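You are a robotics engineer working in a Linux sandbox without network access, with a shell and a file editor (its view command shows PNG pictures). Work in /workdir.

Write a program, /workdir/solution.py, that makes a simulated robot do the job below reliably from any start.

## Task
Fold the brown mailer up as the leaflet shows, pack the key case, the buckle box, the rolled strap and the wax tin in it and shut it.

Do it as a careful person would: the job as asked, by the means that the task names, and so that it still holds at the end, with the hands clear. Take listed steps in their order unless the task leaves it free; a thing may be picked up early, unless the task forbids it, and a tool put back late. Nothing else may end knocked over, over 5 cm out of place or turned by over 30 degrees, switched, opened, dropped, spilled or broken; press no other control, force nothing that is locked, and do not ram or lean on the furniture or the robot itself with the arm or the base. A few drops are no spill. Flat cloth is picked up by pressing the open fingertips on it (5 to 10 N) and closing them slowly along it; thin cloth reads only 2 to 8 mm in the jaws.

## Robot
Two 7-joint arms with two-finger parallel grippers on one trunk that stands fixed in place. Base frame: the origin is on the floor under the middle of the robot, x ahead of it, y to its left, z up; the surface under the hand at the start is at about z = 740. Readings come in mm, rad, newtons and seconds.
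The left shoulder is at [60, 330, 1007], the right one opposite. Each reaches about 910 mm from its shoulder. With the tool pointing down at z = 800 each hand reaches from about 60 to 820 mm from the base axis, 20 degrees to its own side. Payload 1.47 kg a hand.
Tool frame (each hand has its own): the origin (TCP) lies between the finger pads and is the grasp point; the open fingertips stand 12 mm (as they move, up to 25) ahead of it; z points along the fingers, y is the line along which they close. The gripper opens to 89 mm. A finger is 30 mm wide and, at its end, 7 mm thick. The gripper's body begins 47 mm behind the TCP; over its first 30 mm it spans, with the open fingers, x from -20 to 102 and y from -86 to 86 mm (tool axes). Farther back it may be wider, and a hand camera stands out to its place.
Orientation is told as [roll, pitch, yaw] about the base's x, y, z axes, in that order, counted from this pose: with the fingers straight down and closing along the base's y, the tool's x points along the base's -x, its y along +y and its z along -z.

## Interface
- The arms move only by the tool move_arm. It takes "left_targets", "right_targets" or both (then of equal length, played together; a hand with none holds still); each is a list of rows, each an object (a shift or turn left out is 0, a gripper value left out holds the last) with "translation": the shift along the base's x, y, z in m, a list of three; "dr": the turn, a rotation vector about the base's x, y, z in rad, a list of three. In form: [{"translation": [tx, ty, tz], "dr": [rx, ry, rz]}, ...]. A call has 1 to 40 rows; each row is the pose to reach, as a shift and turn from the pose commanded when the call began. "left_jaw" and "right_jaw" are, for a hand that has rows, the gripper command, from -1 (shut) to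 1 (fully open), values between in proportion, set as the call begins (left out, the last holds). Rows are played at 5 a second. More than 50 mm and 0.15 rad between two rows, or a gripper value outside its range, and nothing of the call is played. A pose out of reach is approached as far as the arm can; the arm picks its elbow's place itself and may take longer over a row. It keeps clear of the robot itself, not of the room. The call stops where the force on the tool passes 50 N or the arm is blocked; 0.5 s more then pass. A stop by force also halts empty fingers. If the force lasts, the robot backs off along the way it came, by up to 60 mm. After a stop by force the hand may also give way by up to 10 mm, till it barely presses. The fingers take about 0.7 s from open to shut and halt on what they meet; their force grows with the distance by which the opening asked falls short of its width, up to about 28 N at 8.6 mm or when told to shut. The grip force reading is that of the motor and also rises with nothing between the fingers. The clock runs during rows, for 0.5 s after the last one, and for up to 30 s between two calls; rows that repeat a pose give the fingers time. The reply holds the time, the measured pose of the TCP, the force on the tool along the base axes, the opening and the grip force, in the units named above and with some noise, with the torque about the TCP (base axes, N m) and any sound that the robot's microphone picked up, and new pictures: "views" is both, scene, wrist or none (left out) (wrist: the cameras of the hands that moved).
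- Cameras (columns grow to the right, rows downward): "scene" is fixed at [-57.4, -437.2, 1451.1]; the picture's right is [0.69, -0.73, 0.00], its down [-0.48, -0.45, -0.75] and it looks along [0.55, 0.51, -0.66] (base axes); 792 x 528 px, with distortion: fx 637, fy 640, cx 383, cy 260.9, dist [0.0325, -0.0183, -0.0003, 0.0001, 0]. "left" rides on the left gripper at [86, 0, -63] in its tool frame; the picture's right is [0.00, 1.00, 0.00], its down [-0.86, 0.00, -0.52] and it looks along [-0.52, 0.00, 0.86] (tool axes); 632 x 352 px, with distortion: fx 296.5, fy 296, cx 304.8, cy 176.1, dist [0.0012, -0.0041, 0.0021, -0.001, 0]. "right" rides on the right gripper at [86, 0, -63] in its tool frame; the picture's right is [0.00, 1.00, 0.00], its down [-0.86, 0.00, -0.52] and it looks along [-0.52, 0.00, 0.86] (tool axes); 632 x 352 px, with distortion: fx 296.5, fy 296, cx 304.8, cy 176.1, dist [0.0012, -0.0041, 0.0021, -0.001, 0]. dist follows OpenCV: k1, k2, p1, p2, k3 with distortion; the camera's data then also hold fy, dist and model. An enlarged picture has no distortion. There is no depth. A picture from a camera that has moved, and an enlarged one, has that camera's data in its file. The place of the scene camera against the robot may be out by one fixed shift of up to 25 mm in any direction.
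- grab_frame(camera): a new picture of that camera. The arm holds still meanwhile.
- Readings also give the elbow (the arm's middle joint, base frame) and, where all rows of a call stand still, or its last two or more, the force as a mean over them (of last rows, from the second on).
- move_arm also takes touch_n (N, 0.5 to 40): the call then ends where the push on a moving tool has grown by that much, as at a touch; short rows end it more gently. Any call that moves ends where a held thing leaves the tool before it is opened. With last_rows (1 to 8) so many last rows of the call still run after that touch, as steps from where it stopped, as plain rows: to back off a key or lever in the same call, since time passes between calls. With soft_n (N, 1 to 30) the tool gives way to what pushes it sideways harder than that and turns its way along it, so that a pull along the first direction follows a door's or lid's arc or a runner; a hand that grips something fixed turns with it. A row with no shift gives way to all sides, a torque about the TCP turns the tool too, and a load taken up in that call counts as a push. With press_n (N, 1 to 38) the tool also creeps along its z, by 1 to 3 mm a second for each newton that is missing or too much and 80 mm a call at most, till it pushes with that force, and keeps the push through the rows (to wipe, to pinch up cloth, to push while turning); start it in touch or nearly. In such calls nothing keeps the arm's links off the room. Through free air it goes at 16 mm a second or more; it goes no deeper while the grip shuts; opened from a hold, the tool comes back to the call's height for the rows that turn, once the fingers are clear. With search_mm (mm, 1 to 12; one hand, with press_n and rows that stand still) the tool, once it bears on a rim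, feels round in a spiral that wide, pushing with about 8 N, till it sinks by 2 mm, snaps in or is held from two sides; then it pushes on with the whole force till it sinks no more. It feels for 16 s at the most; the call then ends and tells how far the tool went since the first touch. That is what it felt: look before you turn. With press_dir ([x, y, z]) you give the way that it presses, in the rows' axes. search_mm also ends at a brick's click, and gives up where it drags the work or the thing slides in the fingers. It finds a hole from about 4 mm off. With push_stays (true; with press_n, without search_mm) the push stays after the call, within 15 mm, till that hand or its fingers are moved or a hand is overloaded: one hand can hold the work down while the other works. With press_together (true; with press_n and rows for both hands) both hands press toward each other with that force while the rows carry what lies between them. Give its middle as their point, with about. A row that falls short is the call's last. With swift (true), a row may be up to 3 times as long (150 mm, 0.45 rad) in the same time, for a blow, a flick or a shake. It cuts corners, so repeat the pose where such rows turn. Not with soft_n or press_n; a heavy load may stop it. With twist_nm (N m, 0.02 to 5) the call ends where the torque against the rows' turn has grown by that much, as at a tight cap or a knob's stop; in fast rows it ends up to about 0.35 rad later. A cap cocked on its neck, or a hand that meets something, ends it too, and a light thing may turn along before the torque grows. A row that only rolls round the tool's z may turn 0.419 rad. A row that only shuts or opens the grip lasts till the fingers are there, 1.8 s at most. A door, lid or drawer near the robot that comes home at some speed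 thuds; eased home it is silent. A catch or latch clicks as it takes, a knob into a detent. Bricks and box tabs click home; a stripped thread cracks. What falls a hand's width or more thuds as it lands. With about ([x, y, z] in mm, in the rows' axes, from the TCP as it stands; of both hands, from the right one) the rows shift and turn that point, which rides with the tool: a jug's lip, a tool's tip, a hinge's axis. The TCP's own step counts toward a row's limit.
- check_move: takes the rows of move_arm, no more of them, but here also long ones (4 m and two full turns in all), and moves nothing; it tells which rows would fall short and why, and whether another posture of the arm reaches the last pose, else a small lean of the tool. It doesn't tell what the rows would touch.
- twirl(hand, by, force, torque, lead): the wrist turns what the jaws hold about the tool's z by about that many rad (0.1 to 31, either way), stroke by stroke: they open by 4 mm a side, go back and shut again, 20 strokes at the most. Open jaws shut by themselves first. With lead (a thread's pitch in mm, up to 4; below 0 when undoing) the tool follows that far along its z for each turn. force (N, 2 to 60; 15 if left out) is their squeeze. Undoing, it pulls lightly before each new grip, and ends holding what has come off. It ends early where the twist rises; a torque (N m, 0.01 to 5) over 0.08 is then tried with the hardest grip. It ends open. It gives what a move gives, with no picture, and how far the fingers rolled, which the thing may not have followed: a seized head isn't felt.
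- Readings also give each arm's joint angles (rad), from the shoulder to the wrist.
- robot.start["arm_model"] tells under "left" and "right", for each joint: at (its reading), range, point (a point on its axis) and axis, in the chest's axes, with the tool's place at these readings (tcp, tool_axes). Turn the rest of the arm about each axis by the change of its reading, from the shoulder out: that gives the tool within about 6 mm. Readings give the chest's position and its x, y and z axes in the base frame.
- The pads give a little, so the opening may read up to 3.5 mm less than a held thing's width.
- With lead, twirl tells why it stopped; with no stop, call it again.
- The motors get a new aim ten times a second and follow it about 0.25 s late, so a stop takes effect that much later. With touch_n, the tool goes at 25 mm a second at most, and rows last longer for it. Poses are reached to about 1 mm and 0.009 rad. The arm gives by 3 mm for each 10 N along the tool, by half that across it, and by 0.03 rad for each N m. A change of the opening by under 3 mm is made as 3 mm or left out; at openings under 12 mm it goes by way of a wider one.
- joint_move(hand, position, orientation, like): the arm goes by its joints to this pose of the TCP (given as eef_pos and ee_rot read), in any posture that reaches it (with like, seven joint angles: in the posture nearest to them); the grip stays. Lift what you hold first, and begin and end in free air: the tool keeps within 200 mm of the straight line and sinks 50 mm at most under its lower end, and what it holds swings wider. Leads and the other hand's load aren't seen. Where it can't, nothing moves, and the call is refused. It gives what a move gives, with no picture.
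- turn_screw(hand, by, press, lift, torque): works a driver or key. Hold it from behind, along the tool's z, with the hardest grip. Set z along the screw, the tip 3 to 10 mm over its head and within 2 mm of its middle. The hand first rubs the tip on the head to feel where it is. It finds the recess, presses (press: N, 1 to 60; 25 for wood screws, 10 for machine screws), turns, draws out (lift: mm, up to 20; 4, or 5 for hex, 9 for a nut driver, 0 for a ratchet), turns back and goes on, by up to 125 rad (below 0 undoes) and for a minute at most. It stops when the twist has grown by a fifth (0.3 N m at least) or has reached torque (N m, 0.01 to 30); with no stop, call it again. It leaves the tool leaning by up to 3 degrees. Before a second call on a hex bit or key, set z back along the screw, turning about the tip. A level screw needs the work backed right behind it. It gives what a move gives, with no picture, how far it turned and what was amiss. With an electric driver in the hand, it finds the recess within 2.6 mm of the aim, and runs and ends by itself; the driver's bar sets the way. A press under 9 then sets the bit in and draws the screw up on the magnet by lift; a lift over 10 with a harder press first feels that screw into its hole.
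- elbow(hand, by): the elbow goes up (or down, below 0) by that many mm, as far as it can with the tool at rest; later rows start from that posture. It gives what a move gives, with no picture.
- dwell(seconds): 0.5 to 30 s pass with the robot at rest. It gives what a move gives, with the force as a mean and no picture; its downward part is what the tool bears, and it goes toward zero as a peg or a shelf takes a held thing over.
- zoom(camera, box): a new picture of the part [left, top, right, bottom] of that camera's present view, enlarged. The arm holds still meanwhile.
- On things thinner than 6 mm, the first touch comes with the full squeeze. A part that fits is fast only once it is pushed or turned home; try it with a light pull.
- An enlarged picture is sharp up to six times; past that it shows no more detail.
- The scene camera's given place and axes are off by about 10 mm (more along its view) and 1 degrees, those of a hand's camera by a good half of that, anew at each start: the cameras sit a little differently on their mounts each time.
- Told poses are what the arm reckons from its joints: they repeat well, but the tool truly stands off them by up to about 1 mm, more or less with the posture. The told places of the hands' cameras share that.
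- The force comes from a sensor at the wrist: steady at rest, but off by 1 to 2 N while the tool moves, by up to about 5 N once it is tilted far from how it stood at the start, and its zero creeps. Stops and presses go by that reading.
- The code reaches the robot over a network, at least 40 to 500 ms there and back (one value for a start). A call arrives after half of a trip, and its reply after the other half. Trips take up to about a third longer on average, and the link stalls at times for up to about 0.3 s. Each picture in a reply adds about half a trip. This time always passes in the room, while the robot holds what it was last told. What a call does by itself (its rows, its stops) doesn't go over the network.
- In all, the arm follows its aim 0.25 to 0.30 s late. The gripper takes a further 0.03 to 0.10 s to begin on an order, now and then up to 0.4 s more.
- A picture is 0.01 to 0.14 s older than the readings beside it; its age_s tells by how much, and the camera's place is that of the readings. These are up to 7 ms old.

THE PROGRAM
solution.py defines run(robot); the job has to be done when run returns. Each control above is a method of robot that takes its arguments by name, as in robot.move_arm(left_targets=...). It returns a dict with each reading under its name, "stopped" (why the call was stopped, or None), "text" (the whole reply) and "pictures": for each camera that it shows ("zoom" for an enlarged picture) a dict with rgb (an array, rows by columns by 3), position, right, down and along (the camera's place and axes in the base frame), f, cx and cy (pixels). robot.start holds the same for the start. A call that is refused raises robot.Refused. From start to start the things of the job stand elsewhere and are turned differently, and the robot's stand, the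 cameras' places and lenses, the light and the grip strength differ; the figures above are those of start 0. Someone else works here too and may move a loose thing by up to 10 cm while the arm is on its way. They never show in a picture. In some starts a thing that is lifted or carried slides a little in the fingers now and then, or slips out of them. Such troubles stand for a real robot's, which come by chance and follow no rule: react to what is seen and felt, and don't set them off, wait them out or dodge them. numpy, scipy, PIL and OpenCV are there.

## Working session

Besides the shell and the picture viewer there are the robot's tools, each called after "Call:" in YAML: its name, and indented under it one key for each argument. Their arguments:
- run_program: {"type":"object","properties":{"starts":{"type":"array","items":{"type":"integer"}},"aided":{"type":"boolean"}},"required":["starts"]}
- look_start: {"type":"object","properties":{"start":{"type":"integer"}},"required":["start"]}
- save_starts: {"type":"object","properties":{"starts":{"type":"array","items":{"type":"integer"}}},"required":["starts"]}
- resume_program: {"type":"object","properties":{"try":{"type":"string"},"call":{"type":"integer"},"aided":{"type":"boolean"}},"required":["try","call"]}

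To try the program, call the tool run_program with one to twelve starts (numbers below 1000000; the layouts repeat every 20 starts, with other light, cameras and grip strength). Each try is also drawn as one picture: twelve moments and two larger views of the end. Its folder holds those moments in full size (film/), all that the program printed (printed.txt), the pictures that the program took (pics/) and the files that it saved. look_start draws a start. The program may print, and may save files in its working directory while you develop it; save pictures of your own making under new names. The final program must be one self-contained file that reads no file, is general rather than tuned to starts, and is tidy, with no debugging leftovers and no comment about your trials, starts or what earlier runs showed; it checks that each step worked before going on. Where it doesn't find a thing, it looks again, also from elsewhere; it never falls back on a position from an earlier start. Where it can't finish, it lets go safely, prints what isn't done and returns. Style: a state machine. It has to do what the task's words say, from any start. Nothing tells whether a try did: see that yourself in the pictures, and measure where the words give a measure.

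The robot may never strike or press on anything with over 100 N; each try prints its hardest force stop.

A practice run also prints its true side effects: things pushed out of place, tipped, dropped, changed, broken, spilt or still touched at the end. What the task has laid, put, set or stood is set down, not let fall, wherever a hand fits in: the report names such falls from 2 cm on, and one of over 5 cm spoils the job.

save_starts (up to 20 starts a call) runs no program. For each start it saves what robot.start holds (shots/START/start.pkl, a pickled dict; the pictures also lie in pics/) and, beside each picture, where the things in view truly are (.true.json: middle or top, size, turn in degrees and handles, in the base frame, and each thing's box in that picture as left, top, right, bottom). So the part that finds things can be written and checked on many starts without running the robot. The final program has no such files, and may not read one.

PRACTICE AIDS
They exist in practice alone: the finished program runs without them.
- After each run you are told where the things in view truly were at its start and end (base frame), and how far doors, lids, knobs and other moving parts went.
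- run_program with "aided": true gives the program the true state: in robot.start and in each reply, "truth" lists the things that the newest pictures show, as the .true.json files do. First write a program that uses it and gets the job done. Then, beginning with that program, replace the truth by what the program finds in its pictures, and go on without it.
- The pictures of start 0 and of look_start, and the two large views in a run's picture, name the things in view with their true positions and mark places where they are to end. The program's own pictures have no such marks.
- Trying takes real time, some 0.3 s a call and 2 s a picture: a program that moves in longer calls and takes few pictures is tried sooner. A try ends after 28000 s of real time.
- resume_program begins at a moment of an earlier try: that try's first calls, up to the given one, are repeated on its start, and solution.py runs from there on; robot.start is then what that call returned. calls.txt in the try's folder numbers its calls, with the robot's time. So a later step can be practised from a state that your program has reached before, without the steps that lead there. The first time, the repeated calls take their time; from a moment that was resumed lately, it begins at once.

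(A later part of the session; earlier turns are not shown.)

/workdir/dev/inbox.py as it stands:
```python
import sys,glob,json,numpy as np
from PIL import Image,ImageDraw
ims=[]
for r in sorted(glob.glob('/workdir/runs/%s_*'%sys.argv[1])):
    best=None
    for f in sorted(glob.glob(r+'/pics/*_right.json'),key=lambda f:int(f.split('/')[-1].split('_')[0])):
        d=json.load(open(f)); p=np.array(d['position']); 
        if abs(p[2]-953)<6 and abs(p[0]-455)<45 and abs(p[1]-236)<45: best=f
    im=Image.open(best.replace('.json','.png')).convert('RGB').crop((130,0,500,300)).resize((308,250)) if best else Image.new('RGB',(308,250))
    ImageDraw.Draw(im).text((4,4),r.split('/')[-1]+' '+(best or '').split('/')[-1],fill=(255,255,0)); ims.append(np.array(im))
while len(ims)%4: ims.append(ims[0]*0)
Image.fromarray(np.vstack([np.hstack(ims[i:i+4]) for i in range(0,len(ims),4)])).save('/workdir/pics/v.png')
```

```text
truly, at the end (base frame, mm): brown mailer right wall top middle [530.0, 53.0, 805.0], turned to 89.7 degrees (shut 90.0, open 0.0); brown mailer left wall top middle [452.0, 238.0, 805.0], turned to 89.2 degrees (shut 90.0, open 0.0); brown mailer right lid wing middle [527.0, 61.0, 779.0], turned to 89.0 degrees (shut 90.0, open 0.0); brown mailer left lid wing middle [455.0, 231.0, 779.0], turned to 89.0 degrees (shut 90.0, open 0.0); brown mailer right outer wall middle [531.0, 50.0, 773.0], turned to 89.6 degrees (shut 90.0, open 0.0); brown mailer left outer wall middle [451.0, 241.0, 773.0], turned to 89.6 degrees (shut 90.0, open 0.0); brown mailer right inner wall middle [529.0, 57.0, 774.0], turned to 89.6 degrees (shut 90.0, open 0.0); brown mailer left inner wall middle [454.0, 235.0, 774.0], turned to 90.1 degrees (shut 90.0, open 0.0); brown mailer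 lid middle [491.0, 146.0, 802.0], turned to 90.9 degrees (shut 90.0, open 0.0); brown mailer front wall middle [432.0, 121.0, 773.0], turned to 89.1 degrees (shut 90.0, open 0.0); brown mailer tuck flap middle [434.0, 122.0, 772.0], turned to 88.7 degrees (shut 90.0, open 0.0); spares board middle [443.0, -139.0, 744.0], turned -135.0 degrees; brown mailer back wall middle [549.0, 170.0, 773.0], turned to 91.2 degrees (shut 90.0, open 0.0)
truly, parts that move: brown mailer right outer wall turns from 90 (shut) to 0 (open) degrees: 0 at the start, 0 to 90.4 on the way, 89.6 at the end; brown mailer back wall turns from 90 (shut) to 0 (open) degrees: -0 at the start, -0 to 98.9 on the way, 91.2 at the end; brown mailer right back ear turns from 90 (shut) to 0 (open) degrees: 0 at the start, -0.6 to 137.6 on the way, 89.6 at the end; brown mailer right wall top turns from 90 (shut) to 0 (open) degrees: 0 at the start, -0.7 to 99.2 on the way, 89.7 at the end; brown mailer front wall turns from 90 (shut) to 0 (open) degrees: 0 at the start, 0 to 150.2 on the way, 89.1 at the end; brown mailer right front ear turns from 90 (shut) to 0 (open) degrees: -0 at the start, -35.7 to 139.9 on the way, 89.6 at the end; brown mailer right inner wall turns from 90 (shut) to 0 (open) degrees: 0 at the start, 0 to 109.9 on the way, 89.6 at the end; brown mailer lid turns from 90 (shut) to 0 (open) degrees: -0 at the start, -17.5 to 90.9 on the way, 90.9 at the end

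start 70018: the program ran to its end; ended at 1160 s after 544 calls; force stops 0; side effects: none; picture: runs/080_start70018/film.png
truly, at the start (base frame, mm): brown mailer middle [332.0, 289.0, 741.0], turned -91.0 degrees; key case middle [445.0, -98.0, 758.0], turned -109.0 degrees; brown mailer inside top [336.0, 289.0, 743.0], turned -91.0 degrees; buckle box middle [358.0, -66.0, 759.0], turned -109.0 degrees; rolled strap middle [328.0, -158.0, 759.0], turned -109.0 degrees; wax tin middle [413.0, -193.0, 758.0], turned -109.0 degrees; spares board middle [382.0, -122.0, 744.0], turned -109.0 degrees; brown mailer back wall middle [428.0, 287.0, 741.0], turned to -0.0 degrees (shut 90.0, open 0.0); brown mailer right inner wall middle [328.0, 85.0, 741.0], turned to 0.0 degrees (shut 90.0, open 0.0); brown mailer right back ear middle [424.0, 159.0, 741.0], turned to 0.0 degrees (shut 90.0, open 0.0); brown mailer right outer wall middle [329.0, 154.0, 741.0], turned to 0.0 degrees (shut 90.0, open 0.0); brown mailer front wall middle [237.0, 291.0, 741.0], turned to 0.0 degrees (shut 90.0, open 0.0); brown mailer lid middle [522.0, 285.0, 741.0], turned to 0.0 degrees (shut 90.0, open 0.0); brown mailer left back ear middle [429.0, 416.0, 741.0], turned to 0.0 degrees (shut 90.0, open 0.0); brown mailer right wall top middle [329.0, 120.0, 741.0], turned to 0.0 degrees (shut 90.0, open 0.0); brown mailer left outer wall middle [335.0, 424.0, 741.0], turned to 0.0 degrees (shut 90.0, open 0.0)
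truly, at the end (base frame, mm): brown mailer right wall top middle [529.0, 52.0, 805.0], turned to 85.1 degrees (shut 90.0, open 0.0); brown mailer left wall top middle [451.0, 236.0, 805.0], turned to 89.0 degrees (shut 90.0, open 0.0); brown mailer right lid wing middle [526.0, 59.0, 779.0], turned to 89.0 degrees (shut 90.0, open 0.0); brown mailer right outer wall middle [531.0, 49.0, 773.0], turned to 89.6 degrees (shut 90.0, open 0.0); brown mailer left lid wing middle [454.0, 229.0, 779.0], turned to 89.0 degrees (shut 90.0, open 0.0); brown mailer right inner wall middle [528.0, 55.0, 774.0], turned to 94.2 degrees (shut 90.0, open 0.0); brown mailer left outer wall middle [449.0, 239.0, 773.0], turned to 89.6 degrees (shut 90.0, open 0.0); brown mailer left inner wall middle [452.0, 232.0, 774.0], turned to 90.3 degrees (shut 90.0, open 0.0); brown mailer lid middle [490.0, 144.0, 802.0], turned to 90.9 degrees (shut 90.0, open 0.0); brown mailer front wall middle [431.0, 118.0, 773.0], turned to 89.2 degrees (shut 90.0, open 0.0); brown mailer tuck flap middle [434.0, 120.0, 772.0], turned to 88.7 degrees (shut 90.0, open 0.0); brown mailer back wall middle [548.0, 169.0, 773.0], turned to 91.2 degrees (shut 90.0, open 0.0); spares board middle [382.0, -122.0, 744.0], turned -109.0 degrees; mailer leaflet middle [893.0, 132.0, 873.0], turned -90.0 degrees
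truly, parts that move: brown mailer back wall turns from 90 (shut) to 0 (open) degrees: -0 at the start, -0 to 101.7 on the way, 91.2 at the end; brown mailer right inner wall turns from 90 (shut) to 0 (open) degrees: 0 at the start, 0 to 110 on the way, 94.2 at the end; brown mailer right back ear turns from 90 (shut) to 0 (open) degrees: 0 at the start, -1.5 to 138.5 on the way, 89.6 at the end; brown mailer right outer wall turns from 90 (shut) to 0 (open) degrees: 0 at the start, 0 to 90.4 on the way, 89.6 at the end; brown mailer front wall turns from 90 (shut) to 0 (open) degrees: 0 at the start, 0 to 150.2 on the way, 89.2 at the end; brown mailer lid turns from 90 (shut) to 0 (open) degrees: 0 at the start, -18.4 to 90.9 on the way, 90.9 at the end; brown mailer left back ear turns from 90 (shut) to 0 (open) degrees: 0 at the start, -1.4 to 139.6 on the way, 89.6 at the end; brown mailer right wall top turns from 90 (shut) to 0 (open) degrees: 0 at the start, -0.7 to 98.6 on the way, 85.1 at the end

start 31414: the program ran to its end; ended at 1059 s after 542 calls; force stops 0; side effects: none; picture: runs/080_start31414/film.png
truly, at the start (base frame, mm): brown mailer middle [410.0, 285.0, 741.0], turned -60.0 degrees; key case middle [557.0, -175.0, 758.0], turned -166.0 degrees; brown mailer inside top [413.0, 287.0, 743.0], turned -60.0 degrees; buckle box middle [536.0, -86.0, 759.0], turned -166.0 degrees; rolled strap middle [442.0, -110.0, 759.0], turned -166.0 degrees; wax tin middle [459.0, -200.0, 758.0], turned -166.0 degrees; brown mailer back wall middle [493.0, 333.0, 741.0], turned to -0.0 degrees (shut 90.0, open 0.0); brown mailer front wall middle [327.0, 237.0, 741.0], turned to 0.0 degrees (shut 90.0, open 0.0); brown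 mailer right outer wall middle [477.0, 168.0, 741.0], turned to 0.0 degrees (shut 90.0, open 0.0); brown mailer right back ear middle [556.0, 221.0, 741.0], turned to 0.0 degrees (shut 90.0, open 0.0); brown mailer right front ear middle [393.0, 126.0, 741.0], turned to -0.0 degrees (shut 90.0, open 0.0); brown mailer left outer wall middle [342.0, 402.0, 741.0], turned to 0.0 degrees (shut 90.0, open 0.0); brown mailer right wall top middle [495.0, 138.0, 741.0], turned to 0.0 degrees (shut 90.0, open 0.0); brown mailer left back ear middle [427.0, 443.0, 741.0], turned to 0.0 degrees (shut 90.0, open 0.0); brown mailer left front ear middle [264.0, 349.0, 741.0], turned to -0.0 degrees (shut 90.0, open 0.0); brown mailer lid middle [574.0, 380.0, 741.0], turned to 0.0 degrees (shut 90.0, open 0.0)
truly, at the end (base frame, mm): brown mailer right wall top middle [531.0, 54.0, 805.0], turned to 88.0 degrees (shut 90.0, open 0.0); brown mailer left wall top middle [454.0, 239.0, 805.0], turned to 88.8 degrees (shut 90.0, open 0.0); brown mailer right lid wing middle [528.0, 61.0, 779.0], turned to 89.0 degrees (shut 90.0, open 0.0); brown mailer left lid wing middle [457.0, 232.0, 779.0], turned to 89.0 degrees (shut 90.0, open 0.0); brown mailer right outer wall middle [532.0, 51.0, 773.0], turned to 89.6 degrees (shut 90.0, open 0.0); brown mailer left outer wall middle [453.0, 242.0, 773.0], turned to 89.6 degrees (shut 90.0, open 0.0); brown mailer right inner wall middle [530.0, 58.0, 774.0], turned to 91.4 degrees (shut 90.0, open 0.0); brown mailer left inner wall middle [455.0, 235.0, 774.0], turned to 90.5 degrees (shut 90.0, open 0.0); brown mailer lid middle [493.0, 147.0, 802.0], turned to 90.9 degrees (shut 90.0, open 0.0); spares board middle [502.0,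 -135.0, 744.0], turned -166.0 degrees; brown mailer front wall middle [433.0, 122.0, 773.0], turned to 89.2 degrees (shut 90.0, open 0.0); brown mailer tuck flap middle [436.0, 123.0, 772.0], turned to 88.7 degrees (shut 90.0, open 0.0); brown mailer back wall middle [551.0, 171.0, 773.0], turned to 91.2 degrees (shut 90.0, open 0.0)
truly, parts that move: brown mailer back wall turns from 90 (shut) to 0 (open) degrees: -0 at the start, -0 to 101.2 on the way, 91.2 at the end; brown mailer front wall turns from 90 (shut) to 0 (open) degrees: 0 at the start, 0 to 150.3 on the way, 89.2 at the end; brown mailer right outer wall turns from 90 (shut) to 0 (open) degrees: 0 at the start, 0 to 90.4 on the way, 89.6 at the end; brown mailer right back ear turns from 90 (shut) to 0 (open) degrees: 0 at the start, -1.6 to 136.2 on the way, 89.6 at the end; brown mailer right front ear turns from 90 (shut) to 0 (open) degrees: -0 at the start, -35.8 to 138.6 on the way, 89.6 at the end; brown mailer left outer wall turns from 90 (shut) to 0 (open) degrees: 0 at the start, -0.2 to 91.4 on the way, 89.6 at the end; brown mailer right wall top turns from 90 (shut) to 0 (open) degrees: 0 at the start, -0.7 to 99.5 on the way, 88 at the end; brown mailer left back ear turns from 90 (shut) to 0 (open) degrees: 0 at the start, -1.4 to 139.1 on the way, 89.6 at the end

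start 900007: the program ran to its end; ended at 1200 s after 577 calls; force stops 0; side effects: none; picture: runs/080_start900007/film.png
truly, at the start (base frame, mm): brown mailer middle [381.0, 316.0, 741.0], turned -76.0 degrees; key case middle [564.0, -195.0, 758.0], turned -159.0 degrees; brown mailer inside top [385.0, 317.0, 743.0], turned -76.0 degrees; buckle box middle [533.0, -109.0, 759.0], turned -159.0 degrees; rolled strap middle [442.0, -143.0, 759.0], turned -159.0 degrees; wax tin middle [470.0, -232.0, 758.0], turned -159.0 degrees; brown mailer right back ear middle [503.0, 213.0, 741.0], turned to 0.0 degrees (shut 90.0, open 0.0); brown mailer back wall middle [474.0, 338.0, 741.0], turned to -0.0 degrees (shut 90.0, open 0.0); brown mailer right outer wall middle [413.0, 184.0, 741.0], turned to 0.0 degrees (shut 90.0, open 0.0); brown mailer right wall top middle [421.0, 151.0, 741.0], turned to 0.0 degrees (shut 90.0, open 0.0); brown mailer right lid wing middle [594.0, 248.0, 741.0], turned to 0.0 degrees (shut 90.0, open 0.0); brown mailer lid middle [565.0, 360.0, 741.0], turned to 0.0 degrees (shut 90.0, open 0.0); brown mailer right inner wall middle [429.0, 117.0, 741.0], turned to 0.0 degrees (shut 90.0, open 0.0); spares board middle [505.0, -162.0, 744.0], turned -159.0 degrees; brown mailer right front ear middle [320.0, 168.0, 741.0], turned to -0.0 degrees (shut 90.0, open 0.0); brown mailer front wall middle [288.0, 293.0, 741.0], turned to 0.0 degrees (shut 90.0, open 0.0)
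truly, at the end (base frame, mm): brown mailer right wall top middle [534.0, 53.0, 804.0], turned to 92.2 degrees (shut 90.0, open 0.0); brown mailer left wall top middle [454.0, 237.0, 805.0], turned to 88.9 degrees (shut 90.0, open 0.0); brown mailer right lid wing middle [531.0, 60.0, 779.0], turned to 89.0 degrees (shut 90.0, open 0.0); brown mailer right outer wall middle [535.0, 50.0, 773.0], turned to 89.6 degrees (shut 90.0, open 0.0); brown mailer left lid wing middle [457.0, 230.0, 779.0], turned to 89.0 degrees (shut 90.0, open 0.0); brown mailer right inner wall middle [532.0, 57.0, 773.0], turned to 87.2 degrees (shut 90.0, open 0.0); brown mailer left outer wall middle [453.0, 240.0, 773.0], turned to 89.6 degrees (shut 90.0, open 0.0); brown mailer left inner wall middle [456.0, 234.0, 774.0], turned to 90.5 degrees (shut 90.0, open 0.0); brown mailer lid middle [494.0, 145.0, 802.0], turned to 90.9 degrees (shut 90.0, open 0.0); spares board middle [505.0, -162.0, 744.0], turned -159.0 degrees; brown mailer front wall middle [435.0, 119.0, 773.0], turned to 89.2 degrees (shut 90.0, open 0.0); brown mailer tuck flap middle [438.0, 121.0, 772.0], turned to 88.7 degrees (shut 90.0, open 0.0); brown mailer back wall middle [552.0, 170.0, 773.0], turned to 91.2 degrees (shut 90.0, open 0.0)
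truly, parts that move: brown mailer right back ear turns from 90 (shut) to 0 (open) degrees: 0 at the start, -1.7 to 138.2 on the way, 89.6 at the end; brown mailer back wall turns from 90 (shut) to 0 (open) degrees: -0 at the start, -0 to 101.9 on the way, 91.2 at the end; brown mailer right outer wall turns from 90 (shut) to 0 (open) degrees: 0 at the start, 0 to 90.4 on the way, 89.6 at the end; brown mailer right wall top turns from 90 (shut) to 0 (open) degrees: 0 at the start, -0.7 to 99.5 on the way, 92.2 at the end; brown mailer right lid wing turns from 90 (shut) to 0 (open) degrees: 0 at the start, -0.8 to 98.8 on the way, 89 at the end; brown mailer lid turns from 90 (shut) to 0 (open) degrees: 0 at the start, -18.8 to 90.9 on the way, 90.9 at the end; brown mailer right inner wall turns from 90 (shut) to 0 (open) degrees: 0 at the start, -0.2 to 108.9 on the way, 87.2 at the end; brown mailer right front ear turns from 90 (shut) to 0 (open) degrees: -0 at the start, -35.2 to 140.8 on the way, 89.6 at the end
lift the right side: the finger slipped off the edge
```

```bash
cd /workdir && cmp solution.py final_079.py && python3 dev/inbox.py 080 && ls runs | tail -30 && cat runs/080_start135/printed.txt && wc -l src/*.py
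```

```text
073_start107
074_start105
075_start105
076_start105
077_start105
078_start107
079_start120
079_start121
079_start122
079_start123
079_start124
079_start125
079_start126
079_start127
079_start128
079_start129
079_start130
079_start131
080_start132
080_start133
080_start134
080_start135
080_start136
080_start137
080_start138
080_start139
080_start31414
080_start5049
080_start70018
080_start900007
raise the back wall: the mailer is not as expected
raise the front wall: the finger slipped off the edge
raise the front wall: the finger slipped off the edge
raise the front wall: the finger slipped off the edge
raise the front wall: the finger slipped off the edge
raise the front wall: the finger slipped off the edge
Not done: place it for the sides, fold the left ears in, fold the right ears in, lift the left side, lift the right side, roll the left side in, tip the lid back, roll the right side in, place it for packing, pack the key case, pack the buckle box, pack the rolled strap, pack the wax tin, check the goods, fold the wings in, fold the tuck, shut the lid, check the box
  198 src/a_geom.py
  194 src/b_arms.py
  356 src/c_vision.py
  197 src/d_poses.py
  698 src/e_job.py
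    4 src/f_main.py
 1647 total
```

View /workdir/pics/v.png

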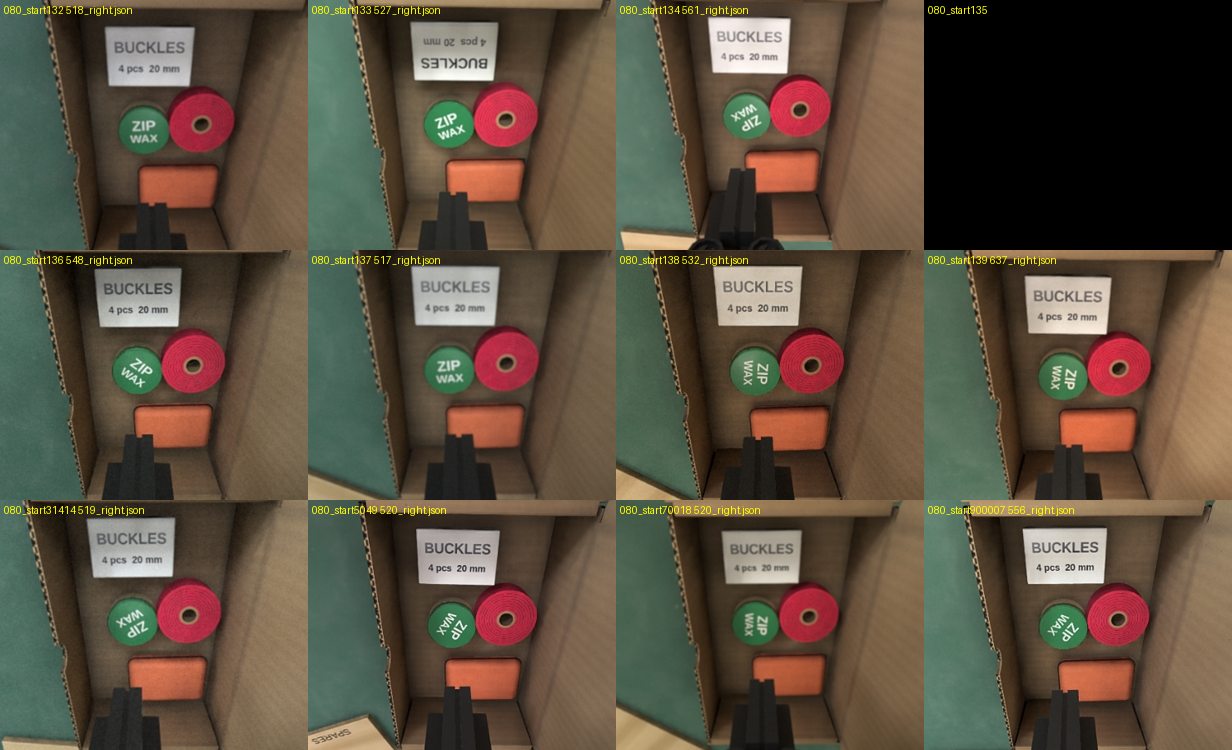

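```bash
cd /workdir && sed -n 1,360p src/e_job.py
```

```text
# ---------------------------------------------------------------- the job


class Job:
    """A state machine: the first state whose aim is not met is the one that runs.

    Each state looks before it touches anything. If the mailer is not as the last state should have left it, or
    something does not feel right, the hands withdraw, the mailer is measured anew and the states take it from there.
    """

    TRIES = 5

    def __init__(self, robot):
        self.robot, self.arms = robot, Arms(robot)
        self.mounts = {name: np.zeros(6) for name in HAND.values()}
        self.mailer = self.room = None
        self.places = {}  # the place chosen for each station
        self.unseen = {}  # the former angle of each crease that was folded since the last look
        self.goods, self.packed, self.held = {}, set(), None
        self.look_at = vec(470, -210)  # where the search for the goods begins
        self.checked = set()

    def states(self):
        """name: (what it does, whether its aim is met)"""
        def over(least, *creases):
            return self.mailer is not None and all(self.mailer.angles[name] > least for name in creases)

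        def at(station):
            place = self.places.get(id(station))
            return place is not None and (abs(self.mailer.place - place) < (25, 25, 5)).all()

        formed, winged = self.arms.clicks >= 4, over(80, "left wing", "right wing") and over(30, "lid")
        states = {
            "survey the table": (self.survey, self.room is not None),
            "place the blank": (self.drag, at(FOR_WALLS) or over(6, "back")),
            "raise the back wall": (self.back_wall, over(60, "back")),
            "raise the front wall": (self.front_wall, over(75, "front")),
            "place it for the sides": (partial(self.shift, FOR_SIDES), at(FOR_SIDES) or formed)}
        for side, name in HAND.items():
            ears = name + " front ear", name + " back ear"
            states[f"fold the {name} ears in"] = partial(self.ears, side), over(60, *ears)
        for side, name in HAND.items():
            states[f"lift the {name} side"] = partial(self.lift_side, side), over(9, name + " outer")
        for (side, name), tabs in zip(HAND.items(), (2, 4)):
            states[f"roll the {name} side in"] = partial(self.roll_side, side), self.arms.clicks >= tabs
            if side == LEFT:
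                states["tip the lid back"] = self.tip_lid, not over(2, "lid") or "goods" in self.checked
        states["place it for packing"] = partial(self.shift, FOR_LID), at(FOR_LID) or winged
        for name in GOODS:
            states[f"pack the {name}"] = partial(self.pack, name), name in self.packed
        states.update({
            "check the goods": (self.check_goods, "goods" in self.checked),
            "fold the wings in": (self.wings, winged),
            "fold the tuck": (self.crease_tuck, over(35, "tuck")),
            "shut the lid": (self.shut, over(85, "lid") and "lid" in self.checked),
            "check the box": (self.check_box, "box" in self.checked)})
        return states

    def undone(self):
        return [name for name, (_, met) in self.states().items() if not met]

    def run(self):
        tries, lost = Counter(), False
        while (undone := self.undone()) and max(tries.values(), default=0) < self.TRIES:
            state = "recover" if lost else undone[0]
            try:
                (self.recover if lost else self.states()[state][0])()
                tries[state] += state in self.undone()
                lost = False
            except (Trouble, self.robot.Refused) as trouble:
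                print(f"{state}: {trouble}")
                tries[state] += 1
                lost = True
        if undone:
            self.withdraw()
            print("Not done: " + ", ".join(undone))

    # ------------------------------------------------------------ looking

    def view(self, name):
        picture = self.robot.grab_frame(camera=name)["pictures"][name]
        view = View(name, picture, self.mounts.get(name, np.zeros(6)))
        for side in (side for side in HAND if HAND[side] == name):
            own = tool_pose(self.arms.last, side)(finger_corners(self.arms.opening(side)))
            view.kind[view.cover(map(view.outline, own)) > 0] = 0  # the fingers mirror the table's green
        if self.room is not None:
            view.kind[(view.kind > 0) & ~self.room.behind(view)] = 0  # other things are brown, too
        if "wax tin" in self.packed:
            tin = self.mailer.frame(rims(GOODS["wax tin"]) * 1.4 + vec(*GOODS["wax tin"].spot[:2], 0))
            view.kind[(view.kind < 0) & (view.cover([view.outline(tin)]) > 0)] = 0  # it is as green as the table
        return view

    def views(self):
        return [self.view(name) for name in self.mounts]

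    def adopt(self, mailer):
        self.mailer = mailer
        self.arms.reframe(mailer.frame)

    def expect(self, angles):
        """Notes how creases should now stand; the next look checks it."""
        self.unseen = {**{name: self.mailer.angles[name] for name in angles}, **self.unseen}
        self.mailer = self.mailer.changed(angles)

    def look(self, views):
        """Measures the mailer, and checks that it has the shape expected."""
        mailer, unsure = fit(self.mailer, views)
        if unsure > 2 or mailer.misfit(views) > 0.04:
            raise Trouble("the mailer is not as expected")
        for name, former in self.unseen.items():
            if mailer.changed({name: former}).overlap(views) > mailer.overlap(views) + 300:
                raise Trouble(f"the {name} crease did not fold")
        self.unseen = {}
        self.adopt(mailer)

    def look_from(self, side, pose):
        self.arms.swing_to(side, pose, pose)
        self.arms.dwell(0.5)
        return self.view(HAND[side])

    def step_aside(self):
        """Takes the hands up and out to their sides, unless they are high up there already."""
        aims = {side: aim for side, aim in self.arms.aim.items() if aim.p[2] < 260 or side * aim.p[1] < 130}
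        if aims:
            self.arms.move({side: [above(aim), aside(side, aim)] for side, aim in aims.items()})

    def overview(self):
        """What the hands see from their posts."""
        self.step_aside()
        return [self.look_from(side, post(side)) for side in HAND]

    def survey(self):
        """Finds the blank, sets the hands' cameras true on its outline and maps the free table."""
        scene = [self.view("scene")]
        middle = find_blank(scene + self.views()).frame(vec(60, 0, 0))
        self.arms.reframe(level_pose(np.clip(middle[0], 440, 520), np.clip(middle[1], 150, 240), TABLE, 15))
        views = [self.look_from(side, post(side)) for side in HAND]
        for side in HAND:
            views.append(self.look_from(side, viewing(np.zeros(3), lean(side * Y, 12), X, 400)))
            views.append(self.look_from(side, viewing(np.zeros(3), lean(side * Y, 8), -side * Y, 440)))
            self.arms.swing_to(side, post(side), post(side))
        mounts = dict(self.mounts)
        mailer, unsure = fit(find_blank(views[:2]), views, mounts, (14, 12, 5, 2))
        if unsure > 2 or mailer.misfit(views) > 0.04:
            raise Trouble("the blank was not found")
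        self.mounts, self.room = mounts, Room(views, mailer)
        self.adopt(mailer)

    def measure(self):
        """Measures the mailer's place and shape anew, from both posts."""
        views = self.overview()
        mailer = max((search(self.mailer.moved(self.mailer.place + (x, y, 0)), views, 16)
                      for x, y in ((0, 0), (70, 0), (-70, 0), (0, 70), (0, -70))), key=lambda m: m.overlap(views))
        for _ in range(2):
            for name in PANELS:
                if name in self.unseen:
                    now = mailer.angles[name]
                    mailer = max((mailer.changed({name: angle}) for angle in (now, *np.arange(-20, 96, 4))),
                                 key=lambda m: m.overlap(views) + 60 * (m.angles[name] == now))
            mailer = search(mailer, views, 4)
        mailer, unsure = fit(mailer, views)
        if unsure > 2 or mailer.misfit(views) > 0.08:
            raise Trouble("the mailer was not found")
        self.unseen = {}
        self.adopt(mailer)

    def withdraw(self):
        """Lets go and draws both hands back and up."""
        arms = self.arms
        arms.move({side: arms.pose(side) for side in HAND}, step=5, hold=1)
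        if self.held:
            self.set_down(arms.aim[RIGHT].p[2] - 20)
        for side in HAND:
            if 1.5 < arms.opening(side) < 25:
                arms.open(side, arms.opening(side) + 12)
        back = {side: aim - aim.R[:, 2] * 45 for side, aim in arms.aim.items() if aim.p[2] < 260}
        if back:
            arms.move(back, step=15)
            arms.move({side: above(pose, 180) for side, pose in back.items()})

    def recover(self):
        if self.mailer is not None:
            self.withdraw()
            self.measure()

    def approach(self, goals, jaws):
        """Looks from afar, takes the hands round the outside to above their goals, looks again and lowers them."""
        arms, views = self.arms, self.overview()
        self.look(views)
        for side, goal in goals.items():
            arms.swing_to(side, aside(side, goal), goal)
        arms.move({side: above(goal) for side, goal in goals.items()}, jaws, hold=1)
        self.look(views + self.views())
        arms.move(goals)

    # ------------------------------------------------------------ moving the mailer

    def goal_frame(self, station):
        """Chooses the mailer's place at a station, and gives the way there in its present frame."""
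        place = self.places[id(station)] = self.room.choose(self.mailer.place, station)
        goal = self.mailer.frame.inverse() @ self.mailer.moved(place).frame
        return place, [Pose().towards(goal, part) for part in sweep(0, 1, 0.1)]

    def drag(self):
        """Slides the flat blank along with a fingertip in each of two opposite notches."""
        arms = self.arms
        self.approach({side: in_notch(side, 8, 15) for side in HAND}, {LEFT: 0, RIGHT: 0})
        place, way = self.goal_frame(FOR_WALLS)
        arms.move({side: [in_notch(side, 8, -1), in_notch(side, 0.5, -1)] for side in HAND}, step=5, hold=1)
        arms.move({side: [frame @ in_notch(side, 0.5, -1) for frame in way] for side in HAND}, step=15, hold=1)
        self.adopt(self.mailer.moved(place))
        arms.move({side: [in_notch(side, 6, 2), in_notch(side, 6, 60)] for side in HAND}, step=20)

    def shift(self, station):
        """Slides the mailer along by its front wall."""
        arms, grip = self.arms, fingers(vec(-64.5, 30, 30), lean(-X, 1), -Y)
        self.approach({RIGHT: grip + Z * 55}, {RIGHT: 34})
        place, way = self.goal_frame(station)
        arms.move({RIGHT: grip}, step=15, hold=1)
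        arms.grip([RIGHT], 1.5, 5)
        arms.move({RIGHT: [frame @ grip for frame in way]}, step=10, hold=1)
        self.adopt(self.mailer.moved(place))
        arms.open(RIGHT, 24)
        arms.move({RIGHT: grip + Z * 70})

    # ------------------------------------------------------------ folding

    def pry(self, side, pose, inward, along, squeeze, resistance, last, ease):
        """Lifts a flat panel by the friction of a finger that is pressed against its edge.

        `pose`, `inward` and `along` give, for each angle, the finger's pose, the way it presses and the way it goes.
        """
        arms, off, extra, done = self.arms, pose(0) - inward(0) * 8, 0, 0

        def wanted(angle):
            return squeeze * np.interp(angle, [18, 40], [1, ease])

        def pushing(angle, down=0):
            force = (wanted(angle) + extra) * inward(angle) + resistance * min(angle / 15, 1) * along(angle)
            return arms.bearing(side, pose(angle) + sunk, force - Z * down)

        def felt(angle):
            return (free - arms.force(side)) @ inward(angle)

        arms.move({side: [off + Z * 10, off + Z * 2]}, step=8, hold=3)
        free = arms.force(side)
        arms.move({side: off - Z * 2}, step=1, hold=3)
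        sunk = Z * (arms.pose(side).p[2] - off.p[2])  # where the table really is
        arms.move({side: [off.towards(pose(0), 0.3) + sunk - Z, pushing(0, 2.5), pushing(0, 1)]}, step=4, hold=3)
        for _ in range(4):
            if abs(squeeze - felt(0)) < 0.1 * squeeze:
                break
            extra += np.clip(1.3 * (squeeze - felt(0)), -4, 5)
            arms.move({side: pushing(0, 1)}, step=4, hold=3)
        for stop in sorted({3, 7, 13, 22, 33, last}):
            arms.move({side: [pushing(angle) for angle in sweep(done, stop, 1 if stop < 10 else 2)]}, hold=3)
            if felt(stop) < 1.2:
                raise Trouble("the finger slipped off the edge")
            extra, done = extra + np.clip(wanted(stop) - felt(stop), -2, 3), stop
        arms.dwell(3)

    def back_wall(self):
        """Pries the lid and the back wall up, then bends the wall past upright so that it stays."""
        arms, edge = self.arms, folded("lid", self.mailer.angles)(vec(235, 0, 0))
        angle = np.degrees(np.arctan2(edge[2], edge[0] - 64))
        floor, flap = standing(-35, 0, vec(-1, -0.3, 0), 25, vec(0.3, 1, 0)), standing(-15, -198, -Y, 15, X)
        start = at_wing_edge(0, 180) + Z * 10 if angle < 3 else behind_lid(angle, 190)
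        self.approach({LEFT: start, RIGHT: floor + Z * 14}, {LEFT: PRY_OPENING, RIGHT: 0})
        arms.press(RIGHT, floor, vec(2, 0, -28))
        self.expect({"back": 74, "lid": 6})
        if angle < 3:
            self.pry(LEFT, at_wing_edge, lambda a: -vec(cos(a), 0.3, sin(a)), lambda a: vec(-sin(a), 0, cos(a)),
                     8, 1.5, 33, 0.8)
            angle = 8
            arms.move({LEFT: [at_wing_edge(a, np.interp(a, [8, 16, 30], [182, 172, 170])) for a in sweep(33, angle, 3)]
                       + [behind_lid(angle, 190)]}, hold=1)
        arms.move({LEFT: behind_lid(angle, 172)}, step=6, hold=1)
        arms.move({LEFT: [behind_lid(a) for a in sweep(angle, 106, 3)]}, hold=10)
        arms.move({LEFT: [behind_lid(a) for a in sweep(106, 38, 6)]})
        arms.move({RIGHT: [floor, floor + Z * 20, floor + vec(-20, -198, 20), flap + Z * 20]}, step=30)
        arms.press(RIGHT, flap, -Z * 28)
        arms.move({LEFT: [behind_lid(a) for a in sweep(38, 138, 3.2)]}, hold=1)
        arms.dwell(5)
        arms.move({LEFT: [behind_lid(a) for a in sweep(138, 60, 6)]}, hold=1)
        arms.move({LEFT: [behind_lid(60), behind_lid(60) + vec(0, 130, 30)], RIGHT: [flap, flap + Z * 60]})

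    def front_wall(self):
        """Pries the front wall up, pushes it upright and then presses it far over so that it stays."""
        arms, angle = self.arms, self.mailer.angles["front"]
        floor, flap = standing(8, 84, Y, 33, Y), standing(24, 150, Y, 25, Y)
        first = max(angle - 8, 16)

        def pushing(a, share=1):
            force = vec(np.interp(a, [0, 90, 125], [0, 4, 2]), 0, np.interp(a, [0, 90, 125], [4.5, 0, -4]))
            return arms.bearing(RIGHT, at_front_edge(a, 62, np.interp(a, [20, 100], [13, 10]), 20), share * force)

        def pressing(a, share=1):
            way = unit(vec(sin(a), 0, cos(a) - np.interp(a, [90, 140], [0, 0.6])))
            return arms.bearing(RIGHT, on_front_wall(a), share * np.interp(a, [45, 90, 135, 152], [0, 4, 7, 14]) * way)

        start = at_front_edge(0, 70) + Z * 10 if angle < 16 else at_front_edge(first, 72, 0, 20)
        self.approach({LEFT: floor + Z * 14, RIGHT: start}, {LEFT: 0, RIGHT: PRY_OPENING})
        self.expect({"front": 89})
        if angle < 16:
            arms.press(LEFT, floor, vec(-6, 0, -30))
            self.pry(RIGHT, at_front_edge, lambda a: vec(cos(a), 0, -sin(a)), lambda a: vec(sin(a), 0, cos(a)),
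                     13, 4, 48, 0.85)
            arms.move({RIGHT: [at_front_edge(a, np.interp(a, [20, 34, 48], [70, 61, 59])) for a in sweep(48, 20, 4)]})
        arms.move({RIGHT: at_front_edge(first, 68, 13, 20)}, hold=2)
        arms.move({LEFT: [floor, floor + Z * 14, flap + Z * 14]}, step=25)
        arms.press(LEFT, flap, vec(-2, 0, -30))
        arms.move({RIGHT: [pushing(a) for a in sweep(first, 105, 3)]}, hold=5)
        arms.move({RIGHT: [pushing(a, 0.3) for a in sweep(105, 50, 8)] + [pushing(50, 0) + vec(-25, 0, 45)]})
        arms.move({RIGHT: [pressing(38) + Z * 50, pressing(38) + Z * 45, pressing(38)]}, {RIGHT: 0}, step=15)
        arms.move({RIGHT: [pressing(a) for a in (*sweep(38, 128, 4), *sweep(128, 151, 1.5))]}, hold=1)
        arms.dwell(8)
        arms.move({RIGHT: [pressing(a, 0.3) for a in sweep(151, 70, 5)]}, hold=1)
        arms.move({RIGHT: [on_front_wall(70), on_front_wall(70) + Z * 70],
                   LEFT: [flap, flap + Z * 15, flap + vec(-20, 90, 60)]})
        self.mailer = self.mailer.changed({"left front ear": -19, "right front ear": -19})

    def ears(self, side):
        """Bends each ear of one side far in, so that it springs back to about square."""
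        arms, floor = self.arms, on_floor(-side)
        self.approach({side: on_ear(side, "front", 87, -38, 47, 4) + side * Y * 60, -side: floor + Z * 14},
                      {LEFT: 0, RIGHT: 0})
        arms.press(-side, floor, -Z * 25)
        for wall, wall_angle, start in (("front", 87, (-38, 47, 4)), ("back", 74, (-15, 52, 14))):
            tip = partial(on_ear, side, wall, wall_angle)
            self.expect({f"{HAND[side]} {wall} ear": 80})
            if wall == "back":
                arms.move({side: tip(*start) + side * Y * 75 + Z * 10}, hold=1)
            arms.move({side: tip(*start)}, step=20)
            way = [tip(a, np.interp(a, [0, 40], [47, 42])) for a in sweep(start[0], 143, 5)]
            arms.move({side: way}, step=9, hold=2)
            arms.dwell(4)
            arms.move({side: [tip(a) for a in sweep(143, 55, 10)] + [tip(55) + side * Y * 85]}, hold=1)
        arms.move({-side: [floor, floor + Z * 15]})

    def lift_side(self, side):
        """Pries a side flap up until it keeps enough of a slope for a finger to get under it."""
        arms, edge, wall = self.arms, partial(at_side_edge, side), astride_front(side)
        over = wall + vec(-6, 0, 80)
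        self.approach({side: edge(0) + vec(-8, 0, 12), -side: over}, {side: 0, -side: 34})
        arms.move({-side: [wall.towards(over, 0.25), wall + Z * 1.5]}, step=15, hold=1)
        arms.grip([-side], 1.5, 5)
        twisted = Pose(wall.p, turn(Z, 0.6 * side) @ wall.R)  # against the turn that the prying gives the mailer
        arms.move({-side: arms.bearing(-side, twisted, vec(-3, 0, -21))}, step=5, hold=1)
        self.expect({HAND[side] + " outer": 17})
        self.pry(side, edge, lambda a: X, lambda a: vec(0, -side * sin(a), cos(a)), 8.7, 1.7, 42, 0.9)
        arms.move({side: [arms.bearing(side, edge(a), X * np.interp(a, [18, 30], [0, 5])) for a in sweep(42, 18, 4)]
                   + [edge(18) - X * 10]})
        arms.move({side: edge(18) + vec(-10, side * 60, 0), -side: wall + Z}, step=25, hold=1)
        arms.open(-side, 24)
        arms.move({-side: over})

    def roll_side(self, side):
        """Raises a side wall, rolls its inner wall over the ears and presses its two tabs into the floor."""
        arms, name, floor = self.arms, HAND[side], on_floor(-side)
```

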